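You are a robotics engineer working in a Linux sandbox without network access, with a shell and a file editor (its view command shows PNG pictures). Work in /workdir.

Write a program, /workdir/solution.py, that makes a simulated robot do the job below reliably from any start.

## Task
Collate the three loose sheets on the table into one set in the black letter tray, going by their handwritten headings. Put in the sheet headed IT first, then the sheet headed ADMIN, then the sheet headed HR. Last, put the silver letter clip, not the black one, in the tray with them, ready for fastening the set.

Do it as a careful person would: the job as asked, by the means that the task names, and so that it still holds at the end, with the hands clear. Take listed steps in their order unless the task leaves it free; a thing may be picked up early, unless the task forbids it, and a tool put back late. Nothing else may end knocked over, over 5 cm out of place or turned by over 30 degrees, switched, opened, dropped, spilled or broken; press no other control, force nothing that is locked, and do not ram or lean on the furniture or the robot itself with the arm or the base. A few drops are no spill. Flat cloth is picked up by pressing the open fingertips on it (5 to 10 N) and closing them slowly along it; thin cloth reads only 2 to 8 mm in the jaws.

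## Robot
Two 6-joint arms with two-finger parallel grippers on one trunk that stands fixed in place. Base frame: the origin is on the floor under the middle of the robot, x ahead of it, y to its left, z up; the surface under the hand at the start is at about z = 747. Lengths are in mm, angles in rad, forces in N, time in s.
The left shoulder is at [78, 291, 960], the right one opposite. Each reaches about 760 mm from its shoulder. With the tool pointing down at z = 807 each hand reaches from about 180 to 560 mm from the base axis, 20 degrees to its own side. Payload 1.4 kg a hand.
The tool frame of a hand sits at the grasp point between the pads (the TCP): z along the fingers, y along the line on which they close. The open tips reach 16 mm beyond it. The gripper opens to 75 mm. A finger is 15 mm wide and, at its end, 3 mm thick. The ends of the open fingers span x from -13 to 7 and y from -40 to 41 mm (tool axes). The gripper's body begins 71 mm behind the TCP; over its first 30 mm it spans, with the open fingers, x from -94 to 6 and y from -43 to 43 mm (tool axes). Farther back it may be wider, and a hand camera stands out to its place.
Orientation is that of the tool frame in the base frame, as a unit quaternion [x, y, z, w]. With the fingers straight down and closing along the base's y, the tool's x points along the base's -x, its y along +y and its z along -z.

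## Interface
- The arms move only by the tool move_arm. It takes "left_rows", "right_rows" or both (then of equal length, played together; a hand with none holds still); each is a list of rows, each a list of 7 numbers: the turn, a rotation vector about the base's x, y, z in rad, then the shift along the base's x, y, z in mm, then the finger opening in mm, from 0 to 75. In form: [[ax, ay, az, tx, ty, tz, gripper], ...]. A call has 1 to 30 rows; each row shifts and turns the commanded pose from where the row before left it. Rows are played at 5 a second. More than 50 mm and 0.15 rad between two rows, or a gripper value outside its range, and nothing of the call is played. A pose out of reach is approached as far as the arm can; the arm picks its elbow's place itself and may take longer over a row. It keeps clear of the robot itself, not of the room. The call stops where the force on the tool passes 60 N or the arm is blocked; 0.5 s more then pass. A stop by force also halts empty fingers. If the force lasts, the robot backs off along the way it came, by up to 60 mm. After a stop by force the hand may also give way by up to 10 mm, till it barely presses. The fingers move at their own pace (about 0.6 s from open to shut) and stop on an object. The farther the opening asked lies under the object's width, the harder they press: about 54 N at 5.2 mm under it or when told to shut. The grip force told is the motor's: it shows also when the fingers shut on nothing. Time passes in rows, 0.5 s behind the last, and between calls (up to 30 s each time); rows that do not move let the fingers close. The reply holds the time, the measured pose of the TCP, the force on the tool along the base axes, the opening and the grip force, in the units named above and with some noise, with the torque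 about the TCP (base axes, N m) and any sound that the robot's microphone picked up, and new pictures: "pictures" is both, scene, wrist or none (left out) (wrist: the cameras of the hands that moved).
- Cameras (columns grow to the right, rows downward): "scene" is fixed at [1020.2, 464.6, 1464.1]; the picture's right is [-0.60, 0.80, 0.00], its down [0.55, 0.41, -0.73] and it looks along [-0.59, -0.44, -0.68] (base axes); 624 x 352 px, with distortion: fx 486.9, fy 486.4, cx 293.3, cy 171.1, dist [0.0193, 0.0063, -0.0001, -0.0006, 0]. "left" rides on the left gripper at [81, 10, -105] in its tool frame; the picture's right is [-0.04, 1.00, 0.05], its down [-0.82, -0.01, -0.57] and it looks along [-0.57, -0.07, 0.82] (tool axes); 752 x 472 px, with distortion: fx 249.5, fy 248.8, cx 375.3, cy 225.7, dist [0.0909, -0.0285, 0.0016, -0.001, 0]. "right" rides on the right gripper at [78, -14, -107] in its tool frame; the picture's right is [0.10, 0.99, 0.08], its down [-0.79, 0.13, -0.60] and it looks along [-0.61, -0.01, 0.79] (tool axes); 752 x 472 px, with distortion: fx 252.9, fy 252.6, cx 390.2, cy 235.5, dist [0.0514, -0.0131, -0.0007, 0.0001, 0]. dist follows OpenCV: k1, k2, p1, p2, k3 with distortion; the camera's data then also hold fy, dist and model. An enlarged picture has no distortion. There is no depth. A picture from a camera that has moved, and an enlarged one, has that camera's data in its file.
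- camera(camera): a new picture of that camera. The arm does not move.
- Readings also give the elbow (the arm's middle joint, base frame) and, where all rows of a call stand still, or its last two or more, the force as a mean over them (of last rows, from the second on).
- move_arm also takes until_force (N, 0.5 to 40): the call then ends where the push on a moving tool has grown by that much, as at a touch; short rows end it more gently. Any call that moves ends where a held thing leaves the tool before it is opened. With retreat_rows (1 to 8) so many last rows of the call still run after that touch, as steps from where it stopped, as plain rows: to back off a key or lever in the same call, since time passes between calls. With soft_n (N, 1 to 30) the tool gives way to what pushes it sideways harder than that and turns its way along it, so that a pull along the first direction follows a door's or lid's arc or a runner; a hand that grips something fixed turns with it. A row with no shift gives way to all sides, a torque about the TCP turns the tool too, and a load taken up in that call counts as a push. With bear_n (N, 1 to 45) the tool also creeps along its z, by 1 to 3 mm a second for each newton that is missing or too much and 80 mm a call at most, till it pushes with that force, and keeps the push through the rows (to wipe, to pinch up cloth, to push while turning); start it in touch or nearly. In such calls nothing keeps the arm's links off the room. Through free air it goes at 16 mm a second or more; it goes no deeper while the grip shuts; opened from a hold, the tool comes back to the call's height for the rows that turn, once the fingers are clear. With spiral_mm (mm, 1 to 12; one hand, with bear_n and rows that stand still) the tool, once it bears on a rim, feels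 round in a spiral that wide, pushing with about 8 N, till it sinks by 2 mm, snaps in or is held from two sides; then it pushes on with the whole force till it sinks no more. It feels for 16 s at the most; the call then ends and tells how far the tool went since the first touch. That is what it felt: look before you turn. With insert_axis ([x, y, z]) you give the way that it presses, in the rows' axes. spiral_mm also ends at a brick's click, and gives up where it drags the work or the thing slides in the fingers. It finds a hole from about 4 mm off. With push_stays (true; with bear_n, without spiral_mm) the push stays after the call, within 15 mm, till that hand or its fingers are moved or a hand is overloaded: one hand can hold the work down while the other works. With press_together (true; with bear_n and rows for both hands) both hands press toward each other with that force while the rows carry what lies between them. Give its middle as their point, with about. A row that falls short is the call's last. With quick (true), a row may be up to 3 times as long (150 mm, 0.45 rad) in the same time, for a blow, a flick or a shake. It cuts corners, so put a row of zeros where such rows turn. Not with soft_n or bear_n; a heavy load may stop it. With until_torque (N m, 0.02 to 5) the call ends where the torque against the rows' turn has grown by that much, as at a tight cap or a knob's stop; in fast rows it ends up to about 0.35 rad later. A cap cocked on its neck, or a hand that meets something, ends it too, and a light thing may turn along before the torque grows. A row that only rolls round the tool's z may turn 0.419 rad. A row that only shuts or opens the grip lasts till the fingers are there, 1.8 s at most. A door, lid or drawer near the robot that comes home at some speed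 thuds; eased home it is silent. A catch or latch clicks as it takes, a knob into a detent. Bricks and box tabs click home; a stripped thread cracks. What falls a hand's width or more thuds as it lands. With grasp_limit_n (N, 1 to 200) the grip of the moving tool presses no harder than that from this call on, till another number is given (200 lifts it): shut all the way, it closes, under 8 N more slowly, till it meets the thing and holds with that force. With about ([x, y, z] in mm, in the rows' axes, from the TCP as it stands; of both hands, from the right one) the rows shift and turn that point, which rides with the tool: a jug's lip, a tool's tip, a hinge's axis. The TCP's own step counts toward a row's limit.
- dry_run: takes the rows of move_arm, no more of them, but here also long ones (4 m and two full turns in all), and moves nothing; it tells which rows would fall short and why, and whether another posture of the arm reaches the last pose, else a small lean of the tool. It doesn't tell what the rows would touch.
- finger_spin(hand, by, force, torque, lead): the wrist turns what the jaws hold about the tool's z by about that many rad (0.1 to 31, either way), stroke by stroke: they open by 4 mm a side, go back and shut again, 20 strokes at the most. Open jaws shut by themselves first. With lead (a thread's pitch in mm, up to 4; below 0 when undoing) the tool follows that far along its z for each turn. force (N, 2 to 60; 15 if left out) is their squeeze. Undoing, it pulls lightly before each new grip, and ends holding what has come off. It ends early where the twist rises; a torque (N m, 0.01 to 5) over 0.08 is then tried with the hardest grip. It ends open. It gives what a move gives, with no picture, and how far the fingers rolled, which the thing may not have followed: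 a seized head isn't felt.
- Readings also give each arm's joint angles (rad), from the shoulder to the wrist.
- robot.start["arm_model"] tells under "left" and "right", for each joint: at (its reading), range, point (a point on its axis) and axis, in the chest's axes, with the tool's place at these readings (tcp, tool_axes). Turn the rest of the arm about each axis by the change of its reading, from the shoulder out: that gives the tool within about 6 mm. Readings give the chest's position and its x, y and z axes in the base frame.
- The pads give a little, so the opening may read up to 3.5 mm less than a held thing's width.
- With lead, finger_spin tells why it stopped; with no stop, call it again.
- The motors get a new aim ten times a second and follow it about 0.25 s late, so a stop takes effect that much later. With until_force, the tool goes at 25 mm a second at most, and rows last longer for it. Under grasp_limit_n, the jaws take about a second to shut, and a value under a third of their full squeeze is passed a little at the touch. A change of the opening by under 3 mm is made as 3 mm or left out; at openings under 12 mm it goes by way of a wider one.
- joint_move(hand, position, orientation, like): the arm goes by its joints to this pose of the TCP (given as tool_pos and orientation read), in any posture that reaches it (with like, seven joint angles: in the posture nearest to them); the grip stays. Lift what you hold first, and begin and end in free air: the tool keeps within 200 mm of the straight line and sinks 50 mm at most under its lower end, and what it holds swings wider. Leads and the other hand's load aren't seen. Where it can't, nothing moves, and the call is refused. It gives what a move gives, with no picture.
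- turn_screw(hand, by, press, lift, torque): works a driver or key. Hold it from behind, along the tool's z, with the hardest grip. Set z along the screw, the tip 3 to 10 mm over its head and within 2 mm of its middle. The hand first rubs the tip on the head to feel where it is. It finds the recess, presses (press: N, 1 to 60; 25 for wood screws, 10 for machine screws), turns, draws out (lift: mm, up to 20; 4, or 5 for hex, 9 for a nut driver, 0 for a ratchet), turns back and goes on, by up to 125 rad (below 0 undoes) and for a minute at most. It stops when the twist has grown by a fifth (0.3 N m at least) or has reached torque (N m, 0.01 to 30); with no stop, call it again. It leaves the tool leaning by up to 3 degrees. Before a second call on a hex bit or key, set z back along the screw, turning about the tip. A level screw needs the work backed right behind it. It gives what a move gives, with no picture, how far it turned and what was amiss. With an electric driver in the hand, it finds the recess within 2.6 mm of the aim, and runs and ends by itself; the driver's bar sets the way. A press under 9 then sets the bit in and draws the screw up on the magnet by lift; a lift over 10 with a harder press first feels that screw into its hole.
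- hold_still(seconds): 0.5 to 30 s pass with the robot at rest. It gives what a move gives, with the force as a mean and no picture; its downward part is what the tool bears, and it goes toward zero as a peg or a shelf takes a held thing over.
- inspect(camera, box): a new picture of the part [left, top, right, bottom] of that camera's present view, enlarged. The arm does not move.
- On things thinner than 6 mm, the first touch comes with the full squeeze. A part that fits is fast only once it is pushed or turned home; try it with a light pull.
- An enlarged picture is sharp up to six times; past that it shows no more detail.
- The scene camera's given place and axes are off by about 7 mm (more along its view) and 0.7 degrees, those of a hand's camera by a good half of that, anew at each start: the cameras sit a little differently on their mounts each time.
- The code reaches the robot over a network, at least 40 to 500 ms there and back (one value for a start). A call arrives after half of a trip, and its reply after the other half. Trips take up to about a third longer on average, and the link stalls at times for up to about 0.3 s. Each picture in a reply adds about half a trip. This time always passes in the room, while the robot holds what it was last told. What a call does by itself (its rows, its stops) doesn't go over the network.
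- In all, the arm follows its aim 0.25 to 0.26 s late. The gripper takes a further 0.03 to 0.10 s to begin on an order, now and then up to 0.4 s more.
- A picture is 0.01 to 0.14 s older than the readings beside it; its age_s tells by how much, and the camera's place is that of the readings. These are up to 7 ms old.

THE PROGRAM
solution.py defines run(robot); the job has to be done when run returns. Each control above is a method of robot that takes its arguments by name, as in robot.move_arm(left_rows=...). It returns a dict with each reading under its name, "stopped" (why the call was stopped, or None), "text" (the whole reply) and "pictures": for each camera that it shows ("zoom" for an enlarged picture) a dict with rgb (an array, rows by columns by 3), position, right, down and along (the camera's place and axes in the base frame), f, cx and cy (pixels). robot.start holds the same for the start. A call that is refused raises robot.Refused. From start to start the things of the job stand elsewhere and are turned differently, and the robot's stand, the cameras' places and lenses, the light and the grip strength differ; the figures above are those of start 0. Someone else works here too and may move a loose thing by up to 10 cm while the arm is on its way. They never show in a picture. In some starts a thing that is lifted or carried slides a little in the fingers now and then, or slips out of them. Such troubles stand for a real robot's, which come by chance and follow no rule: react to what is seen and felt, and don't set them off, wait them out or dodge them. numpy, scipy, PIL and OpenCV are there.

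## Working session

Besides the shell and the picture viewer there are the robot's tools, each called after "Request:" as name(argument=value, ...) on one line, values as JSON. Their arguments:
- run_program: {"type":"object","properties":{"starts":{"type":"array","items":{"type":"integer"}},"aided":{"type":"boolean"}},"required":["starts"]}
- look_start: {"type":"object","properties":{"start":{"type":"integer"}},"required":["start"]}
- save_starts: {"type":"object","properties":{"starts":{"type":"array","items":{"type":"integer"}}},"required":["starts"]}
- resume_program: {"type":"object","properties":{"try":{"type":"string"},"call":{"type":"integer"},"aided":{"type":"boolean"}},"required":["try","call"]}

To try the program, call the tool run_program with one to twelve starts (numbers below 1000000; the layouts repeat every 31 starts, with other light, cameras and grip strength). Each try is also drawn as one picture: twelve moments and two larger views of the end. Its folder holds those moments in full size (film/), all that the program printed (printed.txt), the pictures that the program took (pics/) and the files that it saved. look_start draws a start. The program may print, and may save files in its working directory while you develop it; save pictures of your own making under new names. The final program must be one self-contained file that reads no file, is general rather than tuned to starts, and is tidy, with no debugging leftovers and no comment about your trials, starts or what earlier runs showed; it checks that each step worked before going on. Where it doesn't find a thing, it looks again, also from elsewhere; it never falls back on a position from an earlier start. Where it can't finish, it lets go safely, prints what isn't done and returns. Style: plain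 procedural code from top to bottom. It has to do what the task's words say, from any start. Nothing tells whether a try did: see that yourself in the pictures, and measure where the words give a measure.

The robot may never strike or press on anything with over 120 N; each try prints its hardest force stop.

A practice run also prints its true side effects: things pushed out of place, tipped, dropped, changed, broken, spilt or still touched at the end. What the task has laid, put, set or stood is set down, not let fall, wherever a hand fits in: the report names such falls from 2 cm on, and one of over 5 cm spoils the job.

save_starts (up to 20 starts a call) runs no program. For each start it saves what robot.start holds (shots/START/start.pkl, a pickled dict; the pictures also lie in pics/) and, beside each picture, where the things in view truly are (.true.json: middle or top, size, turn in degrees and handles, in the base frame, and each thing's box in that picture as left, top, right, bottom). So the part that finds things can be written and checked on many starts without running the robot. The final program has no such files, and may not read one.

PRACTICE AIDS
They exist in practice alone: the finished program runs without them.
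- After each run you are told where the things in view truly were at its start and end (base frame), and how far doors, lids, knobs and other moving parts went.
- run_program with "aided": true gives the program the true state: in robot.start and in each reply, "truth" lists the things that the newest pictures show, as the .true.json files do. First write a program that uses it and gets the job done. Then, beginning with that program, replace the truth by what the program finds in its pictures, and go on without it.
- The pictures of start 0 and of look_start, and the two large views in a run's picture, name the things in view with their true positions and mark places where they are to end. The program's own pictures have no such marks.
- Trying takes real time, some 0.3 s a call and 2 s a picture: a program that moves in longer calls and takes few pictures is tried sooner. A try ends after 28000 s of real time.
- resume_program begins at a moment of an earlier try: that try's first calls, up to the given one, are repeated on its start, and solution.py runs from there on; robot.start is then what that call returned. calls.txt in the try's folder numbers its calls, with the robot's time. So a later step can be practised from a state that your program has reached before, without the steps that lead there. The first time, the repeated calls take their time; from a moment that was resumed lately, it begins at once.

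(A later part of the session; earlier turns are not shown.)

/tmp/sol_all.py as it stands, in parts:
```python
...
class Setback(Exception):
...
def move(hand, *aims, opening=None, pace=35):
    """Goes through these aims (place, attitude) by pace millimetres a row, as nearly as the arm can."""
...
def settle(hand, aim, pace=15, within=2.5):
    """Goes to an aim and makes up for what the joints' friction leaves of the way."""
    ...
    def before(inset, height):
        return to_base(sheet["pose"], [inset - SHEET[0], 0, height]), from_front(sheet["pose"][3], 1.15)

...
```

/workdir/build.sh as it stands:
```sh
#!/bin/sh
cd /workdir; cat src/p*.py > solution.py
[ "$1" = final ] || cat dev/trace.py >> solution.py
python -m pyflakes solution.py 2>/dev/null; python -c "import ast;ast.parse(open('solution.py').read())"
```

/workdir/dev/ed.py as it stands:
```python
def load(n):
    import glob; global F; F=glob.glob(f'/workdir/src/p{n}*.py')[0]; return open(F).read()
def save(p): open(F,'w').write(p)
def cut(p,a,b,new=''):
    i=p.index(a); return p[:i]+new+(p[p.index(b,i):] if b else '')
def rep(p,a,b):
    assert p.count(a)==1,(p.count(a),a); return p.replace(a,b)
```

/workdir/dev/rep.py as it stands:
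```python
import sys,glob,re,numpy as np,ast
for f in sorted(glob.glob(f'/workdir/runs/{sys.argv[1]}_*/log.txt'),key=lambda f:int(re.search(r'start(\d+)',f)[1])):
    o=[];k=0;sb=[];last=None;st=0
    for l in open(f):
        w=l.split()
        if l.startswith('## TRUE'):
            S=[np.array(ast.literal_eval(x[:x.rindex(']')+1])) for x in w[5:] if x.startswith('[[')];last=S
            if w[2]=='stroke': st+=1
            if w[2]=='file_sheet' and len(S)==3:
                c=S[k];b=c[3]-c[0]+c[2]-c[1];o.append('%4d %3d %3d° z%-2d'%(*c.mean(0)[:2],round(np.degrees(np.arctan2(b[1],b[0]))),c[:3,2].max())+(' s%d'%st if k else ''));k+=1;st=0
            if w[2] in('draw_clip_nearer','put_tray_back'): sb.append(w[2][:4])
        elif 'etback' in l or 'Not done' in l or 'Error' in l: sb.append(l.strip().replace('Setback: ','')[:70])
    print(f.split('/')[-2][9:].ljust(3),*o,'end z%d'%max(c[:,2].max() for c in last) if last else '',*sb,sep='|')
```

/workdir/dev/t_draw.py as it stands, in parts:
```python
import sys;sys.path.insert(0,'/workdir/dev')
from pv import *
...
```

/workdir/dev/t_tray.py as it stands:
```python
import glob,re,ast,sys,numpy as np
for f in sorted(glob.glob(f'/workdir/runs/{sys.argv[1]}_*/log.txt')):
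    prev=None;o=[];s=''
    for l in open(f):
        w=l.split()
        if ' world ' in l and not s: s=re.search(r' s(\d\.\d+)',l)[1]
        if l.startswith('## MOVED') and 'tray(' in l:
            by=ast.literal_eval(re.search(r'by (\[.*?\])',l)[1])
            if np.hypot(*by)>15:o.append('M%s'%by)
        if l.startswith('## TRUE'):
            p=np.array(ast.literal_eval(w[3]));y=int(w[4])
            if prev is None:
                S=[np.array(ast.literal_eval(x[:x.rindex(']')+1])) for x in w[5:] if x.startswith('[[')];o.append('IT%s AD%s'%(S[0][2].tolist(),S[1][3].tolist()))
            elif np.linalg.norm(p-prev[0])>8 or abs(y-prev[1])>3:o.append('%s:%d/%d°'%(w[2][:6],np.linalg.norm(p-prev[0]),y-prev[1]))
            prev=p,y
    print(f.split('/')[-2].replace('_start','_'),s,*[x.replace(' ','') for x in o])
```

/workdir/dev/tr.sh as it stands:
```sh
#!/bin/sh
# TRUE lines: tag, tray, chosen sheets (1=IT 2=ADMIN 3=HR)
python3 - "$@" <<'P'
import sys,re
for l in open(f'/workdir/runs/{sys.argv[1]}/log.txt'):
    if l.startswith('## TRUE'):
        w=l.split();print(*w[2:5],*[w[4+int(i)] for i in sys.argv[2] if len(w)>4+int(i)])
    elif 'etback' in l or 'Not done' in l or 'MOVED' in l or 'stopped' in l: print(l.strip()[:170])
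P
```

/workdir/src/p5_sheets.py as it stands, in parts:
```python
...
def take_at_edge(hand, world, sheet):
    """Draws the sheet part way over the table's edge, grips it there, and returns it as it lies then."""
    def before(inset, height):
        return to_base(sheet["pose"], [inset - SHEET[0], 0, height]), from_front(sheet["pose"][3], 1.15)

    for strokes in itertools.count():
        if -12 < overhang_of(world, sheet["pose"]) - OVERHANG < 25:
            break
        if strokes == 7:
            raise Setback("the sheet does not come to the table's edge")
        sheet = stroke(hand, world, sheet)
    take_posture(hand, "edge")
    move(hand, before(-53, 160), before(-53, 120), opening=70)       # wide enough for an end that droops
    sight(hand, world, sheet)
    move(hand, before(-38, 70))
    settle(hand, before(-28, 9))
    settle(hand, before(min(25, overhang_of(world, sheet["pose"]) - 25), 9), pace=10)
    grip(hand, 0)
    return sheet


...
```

Request:
run_program(starts=[66,112,128,137,138,139,143,147,150,152], aided=true)

```text
start 66: the program ran to its end; ended at 573 s after 328 calls; force stops 0; side effects: none; picture: runs/033_start66/film.png
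truly, at the start (base frame, mm): document middle [268.0, 273.0, 761.0], its own corners [[87.0, 287.0, 762.0], [194.0, 107.0, 762.0], [450.0, 259.0, 760.0], [342.0, 439.0, 766.0]], 100% lying open; tray top [485.0, 110.0, 764.0], turned -43.0 degrees; document middle [694.0, -61.0, 761.0], its own corners [[543.0, -162.0, 762.0], [739.0, -237.0, 760.0], [845.0, 40.0, 761.0], [649.0, 115.0, 764.0]], 100% lying open; document middle [751.0, -17.0, 760.0], its own corners [[586.0, -95.0, 760.0], [769.0, -198.0, 762.0], [915.0, 61.0, 763.0], [732.0, 164.0, 764.0]], 100% lying open; letter clip middle [571.0, 375.0, 768.0], turned -116.0 degrees; letter tray middle [485.0, 110.0, 791.0], turned -43.0 degrees; silver clip jaw middle [565.0, 378.0, 773.0], turned to -0.0 degrees (shut 0.0, open 30.0)
truly, at the end (base frame, mm): document middle [491.0, 116.0, 765.0], its own corners [[313.0, 80.0, 765.0], [466.0, -64.0, 765.0], [670.0, 151.0, 764.0], [517.0, 295.0, 775.0]], 100% lying open; tray top [485.0, 110.0, 764.0], turned -43.0 degrees; document middle [481.0, 102.0, 765.0], its own corners [[302.0, 69.0, 766.0], [452.0, -77.0, 764.0], [659.0, 136.0, 764.0], [509.0, 282.0, 773.0]], 100% lying open; document middle [477.0, 105.0, 766.0], its own corners [[299.0, 67.0, 766.0], [454.0, -75.0, 767.0], [655.0, 143.0, 767.0], [500.0, 285.0, 775.0]], 100% lying open; letter clip middle [452.0, 79.0, 773.0], turned -171.0 degrees; letter tray middle [485.0, 110.0, 791.0], turned -43.0 degrees; silver clip jaw middle [451.0, 86.0, 778.0], turned to -0.0 degrees (shut 0.0, open 30.0)
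truly, parts that move: silver clip jaw turns from 0 (shut) to 30 (open) degrees: -0 at the start, -0 to -0 on the way, -0 at the end; punch lever turns from 0 (shut) to 30 (open) degrees: -0 at the start, -0 to -0 on the way, -0 at the end; clear key slides from 0 (shut) to 2 (open) mm: -0 at the start, -0 to -0 on the way, -0 at the end; one key slides from 0 (shut) to 2 (open) mm: -0 at the start, -0 to -0 on the way, -0 at the end; zero key slides from 0 (shut) to 2 (open) mm: -0 at the start, -0 to -0 on the way, -0 at the end

start 112: the program ran to its end; ended at 527 s after 315 calls; force stops 0; side effects: none; picture: runs/033_start112/film.png
truly, at the start (base frame, mm): document middle [328.0, 214.0, 752.0], its own corners [[150.0, 250.0, 753.0], [235.0, 58.0, 754.0], [506.0, 178.0, 756.0], [421.0, 370.0, 758.0]], 100% lying open; tray top [524.0, 28.0, 756.0], turned -50.0 degrees; document middle [710.0, -160.0, 753.0], its own corners [[546.0, -237.0, 753.0], [728.0, -341.0, 752.0], [875.0, -83.0, 752.0], [693.0, 18.0, 767.0]], 100% lying open; document middle [774.0, -128.0, 752.0], its own corners [[602.0, -187.0, 752.0], [772.0, -309.0, 754.0], [946.0, -69.0, 755.0], [775.0, 54.0, 755.0]], 100% lying open; letter clip middle [637.0, 373.0, 759.0], turned 162.0 degrees; letter tray middle [524.0, 28.0, 786.0], turned -50.0 degrees
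truly, at the end (base frame, mm): document middle [543.0, 14.0, 756.0], its own corners [[362.0, -5.0, 757.0], [500.0, -163.0, 757.0], [724.0, 32.0, 756.0], [586.0, 190.0, 759.0]], 100% lying open; tray top [525.0, 8.0, 756.0], turned -49.0 degrees; document middle [540.0, 24.0, 757.0], its own corners [[358.0, 18.0, 757.0], [485.0, -149.0, 756.0], [722.0, 30.0, 756.0], [595.0, 195.0, 768.0]], 100% lying open; document middle [523.0, 15.0, 757.0], its own corners [[341.0, 2.0, 757.0], [475.0, -160.0, 758.0], [704.0, 28.0, 760.0], [571.0, 190.0, 763.0]], 100% lying open; letter clip middle [478.0, 6.0, 765.0], turned 113.0 degrees
truly, parts that move: silver clip jaw turns from 0 (shut) to 30 (open) degrees: -0 at the start, -0 to -0 on the way, -0 at the end; punch lever turns from 0 (shut) to 30 (open) degrees: -0 at the start, -0 to -0 on the way, -0 at the end; clear key slides from 0 (shut) to 2 (open) mm: -0 at the start, -0 to -0 on the way, -0 at the end; one key slides from 0 (shut) to 2 (open) mm: -0 at the start, -0 to -0 on the way, -0 at the end; zero key slides from 0 (shut) to 2 (open) mm: -0 at the start, -0 to -0 on the way, -0 at the end

start 128: the program ran to its end; ended at 423 s after 264 calls; force stops 0; side effects: none; picture: runs/033_start128/film.png
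truly, at the start (base frame, mm): document middle [268.0, 273.0, 761.0], its own corners [[87.0, 287.0, 762.0], [194.0, 107.0, 762.0], [450.0, 259.0, 760.0], [342.0, 439.0, 766.0]], 100% lying open; tray top [485.0, 110.0, 764.0], turned -43.0 degrees; document middle [694.0, -61.0, 761.0], its own corners [[543.0, -162.0, 762.0], [739.0, -237.0, 760.0], [845.0, 40.0, 761.0], [649.0, 115.0, 764.0]], 100% lying open; document middle [751.0, -17.0, 760.0], its own corners [[586.0, -95.0, 760.0], [769.0, -198.0, 762.0], [915.0, 61.0, 763.0], [732.0, 164.0, 764.0]], 100% lying open; letter clip middle [571.0, 375.0, 768.0], turned -116.0 degrees; letter tray middle [485.0, 110.0, 791.0], turned -43.0 degrees; silver clip jaw middle [565.0, 378.0, 773.0], turned to -0.0 degrees (shut 0.0, open 30.0)
truly, at the end (base frame, mm): document middle [492.0, 119.0, 765.0], its own corners [[312.0, 89.0, 765.0], [460.0, -60.0, 766.0], [671.0, 148.0, 764.0], [522.0, 294.0, 787.0]], 100% lying open; tray top [485.0, 109.0, 764.0], turned -43.0 degrees; document middle [480.0, 95.0, 766.0], its own corners [[302.0, 63.0, 776.0], [454.0, -81.0, 785.0], [659.0, 128.0, 765.0], [508.0, 274.0, 778.0]], 100% lying open; document middle [488.0, 113.0, 767.0], its own corners [[310.0, 76.0, 770.0], [464.0, -66.0, 776.0], [666.0, 150.0, 768.0], [512.0, 291.0, 785.0]], 100% lying open; letter clip middle [450.0, 100.0, 773.0], turned -154.0 degrees; silver clip jaw middle [447.0, 107.0, 778.0], turned to -0.0 degrees (shut 0.0, open 30.0); letter tray middle [485.0, 109.0, 791.0], turned -43.0 degrees
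truly, parts that move: silver clip jaw turns from 0 (shut) to 30 (open) degrees: -0 at the start, -0 to -0 on the way, -0 at the end; punch lever turns from 0 (shut) to 30 (open) degrees: -0 at the start, -0 to -0 on the way, -0 at the end; one key slides from 0 (shut) to 2 (open) mm: -0 at the start, -0 to -0 on the way, -0 at the end

start 137: the program ran to its end; ended at 478 s after 280 calls; force stops 0; side effects: none; picture: runs/033_start137/film.png
truly, at the start (base frame, mm): document middle [290.0, 302.0, 754.0], its own corners [[109.0, 319.0, 756.0], [213.0, 137.0, 756.0], [471.0, 284.0, 754.0], [367.0, 466.0, 760.0]], 100% lying open; tray top [504.0, 134.0, 758.0], turned -44.0 degrees; document middle [711.0, -40.0, 755.0], its own corners [[557.0, -137.0, 755.0], [751.0, -218.0, 754.0], [866.0, 56.0, 755.0], [672.0, 137.0, 754.0]], 100% lying open; document middle [767.0, 3.0, 754.0], its own corners [[602.0, -72.0, 754.0], [783.0, -178.0, 756.0], [933.0, 79.0, 757.0], [752.0, 184.0, 758.0]], 100% lying open; letter clip middle [536.0, 541.0, 762.0], turned 164.0 degrees; letter tray middle [504.0, 134.0, 784.0], turned -44.0 degrees; silver clip jaw middle [538.0, 548.0, 767.0], turned to -0.0 degrees (shut 0.0, open 30.0)
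truly, at the end (base frame, mm): document middle [500.0, 136.0, 758.0], its own corners [[321.0, 104.0, 759.0], [470.0, -43.0, 758.0], [679.0, 168.0, 758.0], [529.0, 315.0, 761.0]], 100% lying open; tray top [504.0, 134.0, 758.0], turned -44.0 degrees; document middle [507.0, 132.0, 758.0], its own corners [[327.0, 103.0, 760.0], [474.0, -47.0, 758.0], [687.0, 161.0, 758.0], [540.0, 311.0, 760.0]], 100% lying open; document middle [506.0, 139.0, 759.0], its own corners [[327.0, 105.0, 760.0], [479.0, -41.0, 760.0], [685.0, 173.0, 761.0], [534.0, 319.0, 764.0]], 100% lying open; letter clip middle [467.0, 120.0, 766.0], turned 114.0 degrees; silver clip jaw middle [474.0, 123.0, 771.0], turned to -0.0 degrees (shut 0.0, open 30.0); letter tray middle [504.0, 134.0, 784.0], turned -44.0 degrees
truly, parts that move: silver clip jaw turns from 0 (shut) to 30 (open) degrees: -0 at the start, -0 to -0 on the way, -0 at the end; punch lever turns from 0 (shut) to 30 (open) degrees: -0 at the start, -0 to -0 on the way, -0 at the end; clear key slides from 0 (shut) to 2 (open) mm: -0 at the start, -0 to -0 on the way, -0 at the end

start 138: the program ran to its end; ended at 488 s after 284 calls; force stops 0; side effects: none; picture: runs/033_start138/film.png
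truly, at the start (base frame, mm): document middle [297.0, 263.0, 754.0], its own corners [[117.0, 291.0, 755.0], [210.0, 103.0, 756.0], [476.0, 236.0, 758.0], [383.0, 423.0, 759.0]], 100% lying open; tray top [501.0, 84.0, 758.0], turned -48.0 degrees; document middle [693.0, -101.0, 754.0], its own corners [[531.0, -186.0, 755.0], [718.0, -281.0, 753.0], [854.0, -17.0, 754.0], [667.0, 77.0, 767.0]], 100% lying open; document middle [756.0, -62.0, 754.0], its own corners [[587.0, -128.0, 754.0], [761.0, -244.0, 755.0], [926.0, 3.0, 757.0], [751.0, 119.0, 757.0]], 100% lying open; letter clip middle [549.0, 386.0, 761.0], turned -179.0 degrees; letter tray middle [501.0, 84.0, 788.0], turned -48.0 degrees; silver clip jaw middle [549.0, 393.0, 766.0], turned to -0.0 degrees (shut 0.0, open 30.0)
truly, at the end (base frame, mm): document middle [489.0, 81.0, 758.0], its own corners [[308.0, 65.0, 759.0], [444.0, -95.0, 759.0], [671.0, 97.0, 758.0], [535.0, 257.0, 761.0]], 100% lying open; tray top [501.0, 84.0, 758.0], turned -48.0 degrees; document middle [512.0, 89.0, 758.0], its own corners [[331.0, 71.0, 759.0], [469.0, -88.0, 759.0], [693.0, 106.0, 758.0], [556.0, 265.0, 759.0]], 100% lying open; document middle [506.0, 86.0, 759.0], its own corners [[325.0, 64.0, 760.0], [466.0, -91.0, 762.0], [686.0, 107.0, 761.0], [546.0, 263.0, 763.0]], 100% lying open; letter clip middle [464.0, 78.0, 766.0], turned 138.0 degrees; silver clip jaw middle [469.0, 84.0, 771.0], turned to -0.0 degrees (shut 0.0, open 30.0); letter tray middle [501.0, 84.0, 788.0], turned -48.0 degrees
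truly, parts that move: silver clip jaw turns from 0 (shut) to 30 (open) degrees: -0 at the start, -0 to -0 on the way, -0 at the end; punch lever turns from 0 (shut) to 30 (open) degrees: -0 at the start, -0 to -0 on the way, -0 at the end; clear key slides from 0 (shut) to 2 (open) mm: -0 at the start, -0 to -0 on the way, -0 at the end; one key slides from 0 (shut) to 2 (open) mm: -0 at the start, -0 to -0 on the way, -0 at the end; zero key slides from 0 (shut) to 2 (open) mm: -0 at the start, -0 to -0 on the way, -0 at the end

start 139: the program ran to its end; ended at 559 s after 324 calls; force stops 0; side effects: none; picture: runs/033_start139/film.png
truly, at the start (base frame, mm): document middle [287.0, 274.0, 741.0], its own corners [[105.0, 281.0, 742.0], [219.0, 105.0, 742.0], [468.0, 267.0, 745.0], [354.0, 443.0, 746.0]], 100% lying open; tray top [509.0, 122.0, 744.0], turned -41.0 degrees; document middle [728.0, -41.0, 741.0], its own corners [[582.0, -148.0, 742.0], [781.0, -215.0, 740.0], [875.0, 67.0, 741.0], [676.0, 133.0, 746.0]], 100% lying open; document middle [780.0, 9.0, 740.0], its own corners [[620.0, -77.0, 740.0], [808.0, -171.0, 742.0], [940.0, 95.0, 743.0], [753.0, 188.0, 744.0]], 100% lying open; letter clip middle [554.0, 477.0, 748.0], turned 35.0 degrees; letter tray middle [509.0, 122.0, 774.0], turned -41.0 degrees; silver clip jaw middle [558.0, 471.0, 753.0], turned to -0.0 degrees (shut 0.0, open 30.0)
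truly, at the end (base frame, mm): document middle [527.0, 122.0, 745.0], its own corners [[350.0, 81.0, 745.0], [508.0, -58.0, 745.0], [704.0, 164.0, 744.0], [546.0, 302.0, 745.0]], 100% lying open; tray top [516.0, 125.0, 744.0], turned -43.0 degrees; document middle [525.0, 130.0, 746.0], its own corners [[346.0, 94.0, 746.0], [499.0, -50.0, 745.0], [703.0, 166.0, 745.0], [551.0, 307.0, 762.0]], 100% lying open; document middle [525.0, 128.0, 747.0], its own corners [[346.0, 96.0, 747.0], [496.0, -52.0, 747.0], [704.0, 160.0, 747.0], [555.0, 306.0, 760.0]], 100% lying open; letter clip middle [476.0, 107.0, 753.0], turned -10.0 degrees; silver clip jaw middle [475.0, 100.0, 758.0], turned to -0.0 degrees (shut 0.0, open 30.0); letter tray middle [516.0, 125.0, 774.0], turned -43.0 degrees
truly, parts that move: silver clip jaw turns from 0 (shut) to 30 (open) degrees: -0 at the start, -0 to -0 on the way, -0 at the end; punch lever turns from 0 (shut) to 30 (open) degrees: -0 at the start, -0 to -0 on the way, -0 at the end

start 143: the program ran to its end; ended at 584 s after 292 calls; force stops 0; side effects: none; picture: runs/033_start143/film.png
truly, at the start (base frame, mm): document middle [328.0, 214.0, 752.0], its own corners [[150.0, 250.0, 753.0], [235.0, 58.0, 754.0], [506.0, 178.0, 756.0], [421.0, 370.0, 758.0]], 100% lying open; tray top [524.0, 28.0, 756.0], turned -50.0 degrees; document middle [710.0, -160.0, 753.0], its own corners [[546.0, -237.0, 753.0], [728.0, -341.0, 752.0], [875.0, -83.0, 752.0], [693.0, 18.0, 767.0]], 100% lying open; document middle [774.0, -128.0, 752.0], its own corners [[602.0, -187.0, 752.0], [772.0, -309.0, 754.0], [946.0, -69.0, 755.0], [775.0, 54.0, 755.0]], 100% lying open; letter clip middle [637.0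, 373.0, 759.0], turned 162.0 degrees; letter tray middle [524.0, 28.0, 786.0], turned -50.0 degrees
truly, at the end (base frame, mm): document middle [533.0, 52.0, 756.0], its own corners [[352.0, 36.0, 757.0], [488.0, -124.0, 756.0], [714.0, 68.0, 756.0], [578.0, 228.0, 761.0]], 100% lying open; tray top [527.0, 22.0, 756.0], turned -49.0 degrees; document middle [524.0, 35.0, 757.0], its own corners [[343.0, 15.0, 757.0], [483.0, -142.0, 756.0], [704.0, 56.0, 756.0], [565.0, 211.0, 765.0]], 100% lying open; document middle [522.0, 30.0, 757.0], its own corners [[341.0, 12.0, 758.0], [478.0, -147.0, 759.0], [703.0, 47.0, 759.0], [566.0, 206.0, 764.0]], 100% lying open; letter clip middle [483.0, 21.0, 765.0], turned 125.0 degrees
truly, parts that move: silver clip jaw turns from 0 (shut) to 30 (open) degrees: -0 at the start, -0 to -0 on the way, -0 at the end; punch lever turns from 0 (shut) to 30 (open) degrees: -0 at the start, -0 to -0 on the way, -0 at the end; clear key slides from 0 (shut) to 2 (open) mm: -0 at the start, -0 to -0 on the way, -0 at the end; one key slides from 0 (shut) to 2 (open) mm: -0 at the start, -0 to -0 on the way, -0 at the end; zero key slides from 0 (shut) to 2 (open) mm: -0 at the start, -0 to -0 on the way, -0 at the end

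start 147: the program ran to its end; ended at 427 s after 262 calls; force stops 0; side effects: none; picture: runs/033_start147/film.png
truly, at the start (base frame, mm): document middle [282.0, 265.0, 744.0], its own corners [[100.0, 271.0, 745.0], [216.0, 96.0, 746.0], [463.0, 260.0, 744.0], [347.0, 435.0, 749.0]], 100% lying open; tray top [507.0, 113.0, 747.0], turned -41.0 degrees; document middle [727.0, -42.0, 744.0], its own corners [[583.0, -153.0, 745.0], [783.0, -215.0, 744.0], [871.0, 69.0, 744.0], [671.0, 130.0, 748.0]], 100% lying open; document middle [778.0, 0.0, 744.0], its own corners [[618.0, -86.0, 744.0], [806.0, -180.0, 745.0], [938.0, 86.0, 747.0], [750.0, 179.0, 747.0]], 100% lying open; letter clip middle [561.0, 405.0, 751.0], turned 116.0 degrees; letter tray middle [507.0, 113.0, 776.0], turned -41.0 degrees; silver clip jaw middle [567.0, 408.0, 756.0], turned to -0.0 degrees (shut 0.0, open 30.0)
truly, at the end (base frame, mm): document middle [529.0, 108.0, 748.0], its own corners [[357.0, 49.0, 749.0], [527.0, -74.0, 748.0], [701.0, 167.0, 748.0], [531.0, 290.0, 749.0]], 100% lying open; tray top [524.0, 94.0, 747.0], turned -36.0 degrees; document middle [532.0, 91.0, 748.0], its own corners [[357.0, 43.0, 749.0], [519.0, -90.0, 748.0], [707.0, 139.0, 748.0], [546.0, 272.0, 748.0]], 100% lying open; document middle [531.0, 93.0, 749.0], its own corners [[355.0, 44.0, 750.0], [518.0, -89.0, 750.0], [706.0, 141.0, 751.0], [543.0, 274.0, 759.0]], 100% lying open; letter clip middle [483.0, 82.0, 756.0], turned 75.0 degrees; silver clip jaw middle [490.0, 80.0, 761.0], turned to -0.0 degrees (shut 0.0, open 30.0); letter tray middle [524.0, 94.0, 776.0], turned -36.0 degrees
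truly, parts that move: silver clip jaw turns from 0 (shut) to 30 (open) degrees: -0 at the start, -0 to -0 on the way, -0 at the end; punch pins slides from 0 (shut) to 8 (open) mm: -0 at the start, -0 to -0 on the way, -0 at the end; punch lever turns from 0 (shut) to 30 (open) degrees: -0 at the start, -0 to -0 on the way, -0 at the end; clear key slides from 0 (shut) to 2 (open) mm: -0 at the start, -0 to -0 on the way, -0 at the end

start 150: the program ran to its end; ended at 553 s after 317 calls; force stops 0; side effects: none; picture: runs/033_start150/film.png
truly, at the start (base frame, mm): document middle [264.0, 290.0, 753.0], its own corners [[83.0, 298.0, 755.0], [197.0, 121.0, 755.0], [446.0, 282.0, 753.0], [332.0, 458.0, 759.0]], 100% lying open; tray top [487.0, 135.0, 757.0], turned -41.0 degrees; document middle [704.0, -28.0, 754.0], its own corners [[555.0, -132.0, 754.0], [753.0, -203.0, 753.0], [852.0, 77.0, 754.0], [655.0, 147.0, 757.0]], 100% lying open; document middle [757.0, 18.0, 753.0], its own corners [[596.0, -66.0, 753.0], [782.0, -162.0, 755.0], [918.0, 102.0, 756.0], [732.0, 198.0, 757.0]], 100% lying open; letter clip middle [544.0, 486.0, 761.0], turned 125.0 degrees; letter tray middle [487.0, 135.0, 785.0], turned -41.0 degrees; silver clip jaw middle [550.0, 490.0, 766.0], turned to -0.0 degrees (shut 0.0, open 30.0)
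truly, at the end (base frame, mm): document middle [495.0, 144.0, 757.0], its own corners [[319.0, 99.0, 758.0], [479.0, -37.0, 757.0], [671.0, 189.0, 757.0], [512.0, 325.0, 763.0]], 100% lying open; tray top [487.0, 135.0, 757.0], turned -41.0 degrees; document middle [503.0, 138.0, 758.0], its own corners [[325.0, 98.0, 758.0], [482.0, -43.0, 757.0], [680.0, 178.0, 757.0], [524.0, 319.0, 761.0]], 100% lying open; document middle [488.0, 130.0, 758.0], its own corners [[310.0, 90.0, 759.0], [466.0, -50.0, 759.0], [665.0, 170.0, 761.0], [509.0, 311.0, 763.0]], 100% lying open; letter clip middle [442.0, 116.0, 765.0], turned 81.0 degrees; silver clip jaw middle [449.0, 115.0, 770.0], turned to -0.0 degrees (shut 0.0, open 30.0); letter tray middle [487.0, 135.0, 785.0], turned -41.0 degrees
truly, parts that move: silver clip jaw turns from 0 (shut) to 30 (open) degrees: -0 at the start, -0 to -0 on the way, -0 at the end; punch lever turns from 0 (shut) to 30 (open) degrees: -0 at the start, -0 to -0 on the way, -0 at the end; clear key slides from 0 (shut) to 2 (open) mm: -0 at the start, -0 to -0 on the way, -0 at the end; one key slides from 0 (shut) to 2 (open) mm: -0 at the start, -0 to -0 on the way, -0 at the end; zero key slides from 0 (shut) to 2 (open) mm: -0 at the start, -0 to -0 on the way, -0 at the end

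start 152: the program ran to its end; ended at 489 s after 286 calls; force stops 0; side effects: none; picture: runs/033_start152/film.png
truly, at the start (base frame, mm): document middle [267.0, 287.0, 746.0], its own corners [[85.0, 300.0, 747.0], [194.0, 121.0, 748.0], [448.0, 274.0, 746.0], [340.0, 453.0, 752.0]], 100% lying open; tray top [485.0, 125.0, 750.0], turned -43.0 degrees; document middle [697.0, -35.0, 746.0], its own corners [[540.0, -127.0, 747.0], [731.0, -213.0, 746.0], [853.0, 58.0, 746.0], [662.0, 143.0, 750.0]], 100% lying open; document middle [751.0, -1.0, 746.0], its own corners [[587.0, -79.0, 746.0], [770.0, -181.0, 748.0], [914.0, 78.0, 749.0], [731.0, 180.0, 749.0]], 100% lying open; letter clip middle [549.0, 477.0, 753.0], turned 76.0 degrees; letter tray middle [485.0, 125.0, 778.0], turned -43.0 degrees; silver clip jaw middle [556.0, 476.0, 758.0], turned to -0.0 degrees (shut 0.0, open 30.0)
truly, at the end (base frame, mm): document middle [489.0, 145.0, 750.0], its own corners [[311.0, 107.0, 750.0], [465.0, -35.0, 752.0], [667.0, 182.0, 750.0], [513.0, 325.0, 754.0]], 100% lying open; tray top [485.0, 122.0, 750.0], turned -43.0 degrees; document middle [486.0, 129.0, 751.0], its own corners [[310.0, 86.0, 750.0], [468.0, -51.0, 754.0], [663.0, 172.0, 750.0], [505.0, 310.0, 753.0]], 100% lying open; document middle [492.0, 128.0, 751.0], its own corners [[314.0, 91.0, 753.0], [468.0, -52.0, 756.0], [670.0, 164.0, 753.0], [517.0, 308.0, 755.0]], 100% lying open; letter clip middle [451.0, 110.0, 758.0], turned 28.0 degrees; silver clip jaw middle [455.0, 104.0, 763.0], turned to -0.0 degrees (shut 0.0, open 30.0); letter tray middle [485.0, 122.0, 778.0], turned -43.0 degrees
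truly, parts that move: silver clip jaw turns from 0 (shut) to 30 (open) degrees: -0 at the start, -0 to 1.3 on the way, -0 at the end; punch pins slides from 0 (shut) to 8 (open) mm: -0 at the start, -0 to -0 on the way, -0 at the end; punch lever turns from 0 (shut) to 30 (open) degrees: -0 at the start, -0 to -0 on the way, -0 at the end; clear key slides from 0 (shut) to 2 (open) mm: -0 at the start, -0 to -0 on the way, -0 at the end; one key slides from 0 (shut) to 2 (open) mm: -0 at the start, -0 to -0 on the way, -0 at the end; zero key slides from 0 (shut) to 2 (open) mm: -0 at the start, -0 to -0 on the way, -0 at the end
```

```bash
cd /workdir; export OMP_NUM_THREADS=1; cp -r src bak/src_033; python dev/rep.py 033; python dev/t_tray.py 033; for d in runs/033_*; do echo $d $(grep -h "TRUE \(draw_clip\|take_clip\)" $d/log.txt | sed 's/\[\[.*\]\][01]\.[0-9]*//; s/## TRUE //; s/_clip_nearer//' | tr '\n' ' ' | cut -c1-260); done
```

```text
66 |   0  -4   1° z6 |  -6  -4  -1° z6  s2|  -6   0   0° z7  s2|end z15|the clip is not in the fingers|draw
112|   3 -13   3° z6 |  11  -3  -1° z6  s2|   3   0   0° z8  s2|end z16|draw
128|  -1  -3   0° z6 | -12  -5  -1° z28 s2|   5   0   0° z16 s2|end z27
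137|  -2   4  -1° z6 |   1  -3  -2° z6  s2|   5   3   0° z7  s2|end z10
138| -10   5  -2° z7 |  11  -4  -1° z7  s2|   4  -1   0° z9  s2|end z10|the clip is no longer where it was seen
139|   0 -12   2° z7 |  11  -4   0° z6  s2|   8  -5  -2° z8  s2|end z22|put_|put_
143|   3   5   1° z6 |   6   5   1° z6  s2|   2   2   0° z7  s2|end z13|draw
147|   0   5   0° z7 |   4  -9  -2° z7  s2|   3  -7  -3° z8  s2|end z16
150|   4   0   1° z6 |  12 -10  -1° z6  s2|  -3  -3  -1° z8  s2|end z10|the sheet is not in the fingers|the sheet is not in the fingers
152|  -9  10  -2° z6 |   6   3   2° z7  s2|   9  -1   0° z9  s2|end z10|put_
033_112 1.128 IT[83,126,4]AD[123,-116,15] M[-10,-15] file_s:18/1°
033_128 1.028 IT[85,127,0]AD[116,-117,4]
033_137 0.998 IT[85,128,0]AD[119,-119,0]
033_138 1.140 IT[83,130,5]AD[119,-116,14]
033_139 1.128 IT[83,126,5]AD[118,-119,6] M[29,96] file_s:100/7° put_tr:100/-5° M[-35,-16] stroke:38/-11° M[-34,-25] put_tr:43/7°
033_143 1.125 IT[83,126,4]AD[123,-116,15]
033_147 1.077 IT[82,130,1]AD[120,-113,5] M[-6,-25] file_s:25/4°
033_150 1.050 IT[84,127,0]AD[119,-119,4]
033_152 1.083 IT[84,129,0]AD[134,-117,4] M[-40,-82]
033_66 1.020 IT[85,127,0]AD[116,-117,4]
runs/033_start112 draw [525,8,752] 41 ([497.0, 326.0, 759.0], 245.0) take_clip [525,8,752] 41 ([501.0, 324.0, 759.0], 245.0)
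runs/033_start128 take_clip [485,109,760] 47 ([571.0, 375.0, 768.0], -26.0)
runs/033_start137 take_clip [504,134,754] 46 ([537.0, 541.0, 762.0], 254.0)
runs/033_start138 take_clip [501,84,753] 42 ([561.0, 439.0, 762.0], -84.0)
runs/033_start139 take_clip [516,125,740] 47 ([557.0, 479.0, 748.0], 125.0)
runs/033_start143 draw [527,22,752] 41 ([497.0, 326.0, 759.0], 252.0) take_clip [527,22,752] 41 ([497.0, 326.0, 759.0], 252.0)
runs/033_start147 take_clip [524,94,743] 54 ([561.0, 403.0, 751.0], 205.0)
runs/033_start150 take_clip [487,135,753] 49 ([546.0, 483.0, 761.0], 214.0)
runs/033_start152 take_clip [485,122,746] 47 ([549.0, 477.0, 753.0], 166.0)
runs/033_start66 draw [485,110,760] 47 ([486.0, 378.0, 768.0], -40.0) take_clip [485,110,760] 47 ([486.0, 378.0, 768.0], -42.0)
```

View /workdir/runs/033_start128/film.png

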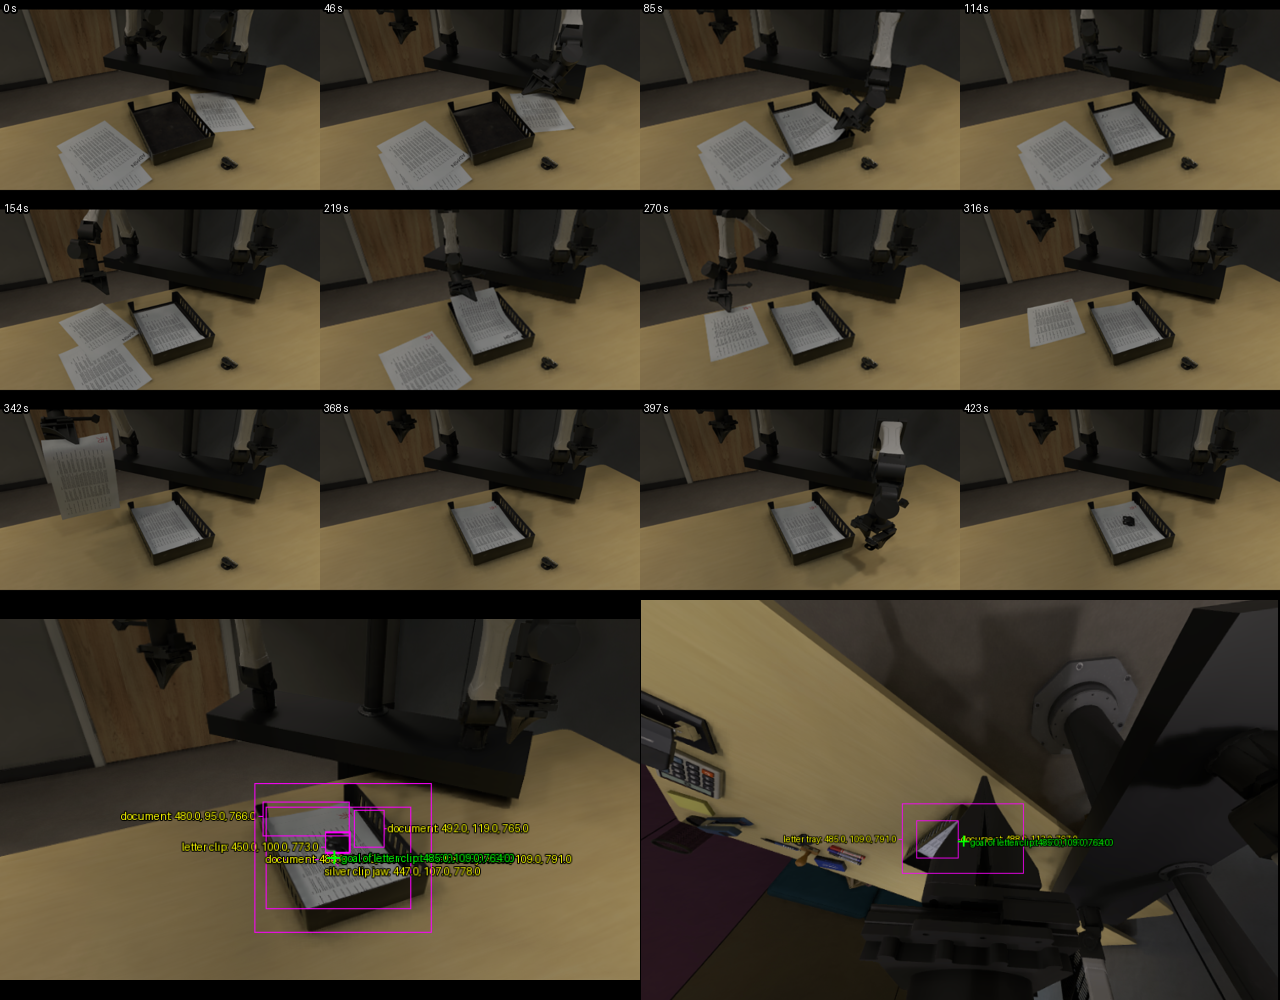

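```bash
cd /workdir; sh dev/tr.sh 033_start150 123 | head -14 | cut -c1-230; grep -n "not in the fingers" runs/0[23]*/log.txt | grep sheet | cut -c1-80
```

```text
survey [487,135,753] 49 [[-142,412,2],[-201,210,2],[84,127,0],[142,329,6]]1.0 [[-157,-226,1],[-81,-423,0],[196,-314,1],[119,-119,4]]1.0 [[-80,-214,0],[-31,-417,2],[258,-347,3],[208,-144,4]]1.0
scoop [487,135,753] 49 [[-147,402,14],[-200,201,2],[87,125,0],[138,321,35]]1.0 [[-157,-226,1],[-81,-423,0],[196,-314,1],[119,-119,4]]1.0 [[-80,-214,0],[-31,-417,2],[258,-347,3],[208,-144,4]]1.0
file_sheet [487,135,753] 49 [[-147,102,6],[-141,-108,6],[156,-100,4],[150,109,11]]1.0 [[-157,-226,1],[-81,-423,0],[196,-314,1],[119,-119,4]]1.0 [[-80,-214,0],[-31,-417,2],[258,-347,3],[208,-144,4]]1.0
stroke [487,135,753] 49 [[-147,102,6],[-141,-108,6],[156,-100,4],[150,109,11]]1.0 [[-296,-210,1],[-230,-409,0],[52,-315,0],[-14,-116,4]]1.0 [[-80,-214,0],[-31,-417,2],[258,-347,3],[208,-144,4]]1.0
stroke [487,135,753] 49 [[-147,102,6],[-141,-108,6],[156,-100,4],[150,109,11]]1.0 [[-370,-179,-34],[-331,-384,-17],[-43,-324,0],[-87,-118,4]]1.0 [[-80,-214,0],[-31,-417,2],[258,-347,3],[208,-144,4]]1.0
take_at_edge [487,135,753] 49 [[-147,102,6],[-141,-108,6],[156,-100,4],[150,109,11]]1.0 [[-370,-178,-36],[-331,-384,-18],[-44,-323,0],[-87,-118,4]]1.0 [[-80,-214,0],[-31,-417,2],[258,-347,3],[208,-144,4]]1.0
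Setback: the sheet is not in the fingers
take_at_edge [487,135,753] 49 [[-147,102,6],[-141,-108,6],[156,-100,4],[150,109,11]]1.0 [[-370,-178,-36],[-332,-384,-18],[-45,-324,0],[-87,-118,4]]1.0 [[-80,-214,0],[-31,-417,2],[258,-347,3],[208,-144,4]]1.0
Setback: the sheet is not in the fingers
take_at_edge [487,135,753] 49 [[-147,102,6],[-141,-108,6],[156,-100,4],[150,109,11]]1.0 [[-349,-175,8],[-310,-382,9],[-18,-325,0],[-59,-119,4]]1.0 [[-80,-214,0],[-31,-417,2],[258,-347,3],[208,-144,4]]1.0
file_sheet [487,135,753] 49 [[-137,103,5],[-135,-107,4],[161,-103,4],[160,106,9]]1.0 [[-134,98,6],[-138,-113,5],[159,-117,4],[162,92,7]]1.0 [[-80,-214,1],[-31,-417,2],[258,-347,3],[208,-144,4]]1.0
stroke [487,135,753] 49 [[-137,103,5],[-135,-107,4],[161,-103,4],[160,106,9]]1.0 [[-134,98,6],[-138,-113,5],[159,-117,4],[162,92,7]]1.0 [[-287,-174,1],[-286,-384,2],[10,-382,3],[10,-173,4]]1.0
stroke [487,135,753] 49 [[-137,103,5],[-135,-107,4],[161,-103,4],[160,106,9]]1.0 [[-134,98,6],[-138,-113,5],[159,-117,4],[162,92,7]]1.0 [[-336,-157,-12],[-344,-368,-14],[-49,-379,3],[-41,-169,4]]1.0
take_at_edge [487,135,753] 49 [[-137,103,5],[-135,-107,4],[161,-103,4],[160,106,9]]1.0 [[-134,98,6],[-138,-113,5],[159,-117,4],[162,92,7]]1.0 [[-333,-158,20],[-343,-367,17],[-49,-381,3],[-40,-171,4]]1.0
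runs/020_start16/log.txt:131:setback: the sheet is not in the fingers
runs/027_start28/log.txt:116:Setback: the sheet is not in the fingers
runs/029_start82/log.txt:103:Setback: the sheet is not in the fingers
runs/033_start150/log.txt:121:Setback: the sheet is not in the fingers
runs/033_start150/log.txt:143:Setback: the sheet is not in the fingers
```

```bash
cd /workdir; cat > /tmp/e.py <<'E'
import sys;sys.path.insert(0,'/workdir/dev')
from ed import *
p=load(5)
p=rep(p,'''    move(hand, before(-53, 160), before(-53, 120), opening=70)       # wide enough for an end that droops
''','''    move(hand, before(-53, 160), before(-53, 120), opening=70)
''')
p=rep(p,'''    settle(hand, before(-28, 9))
''','''    settle(hand, before(-28, -6))       # low enough for an end that droops
    move(hand, before(12, -6), pace=10)
''')
save(p)
E
python /tmp/e.py; ./build.sh
```

```text
(no output)
```

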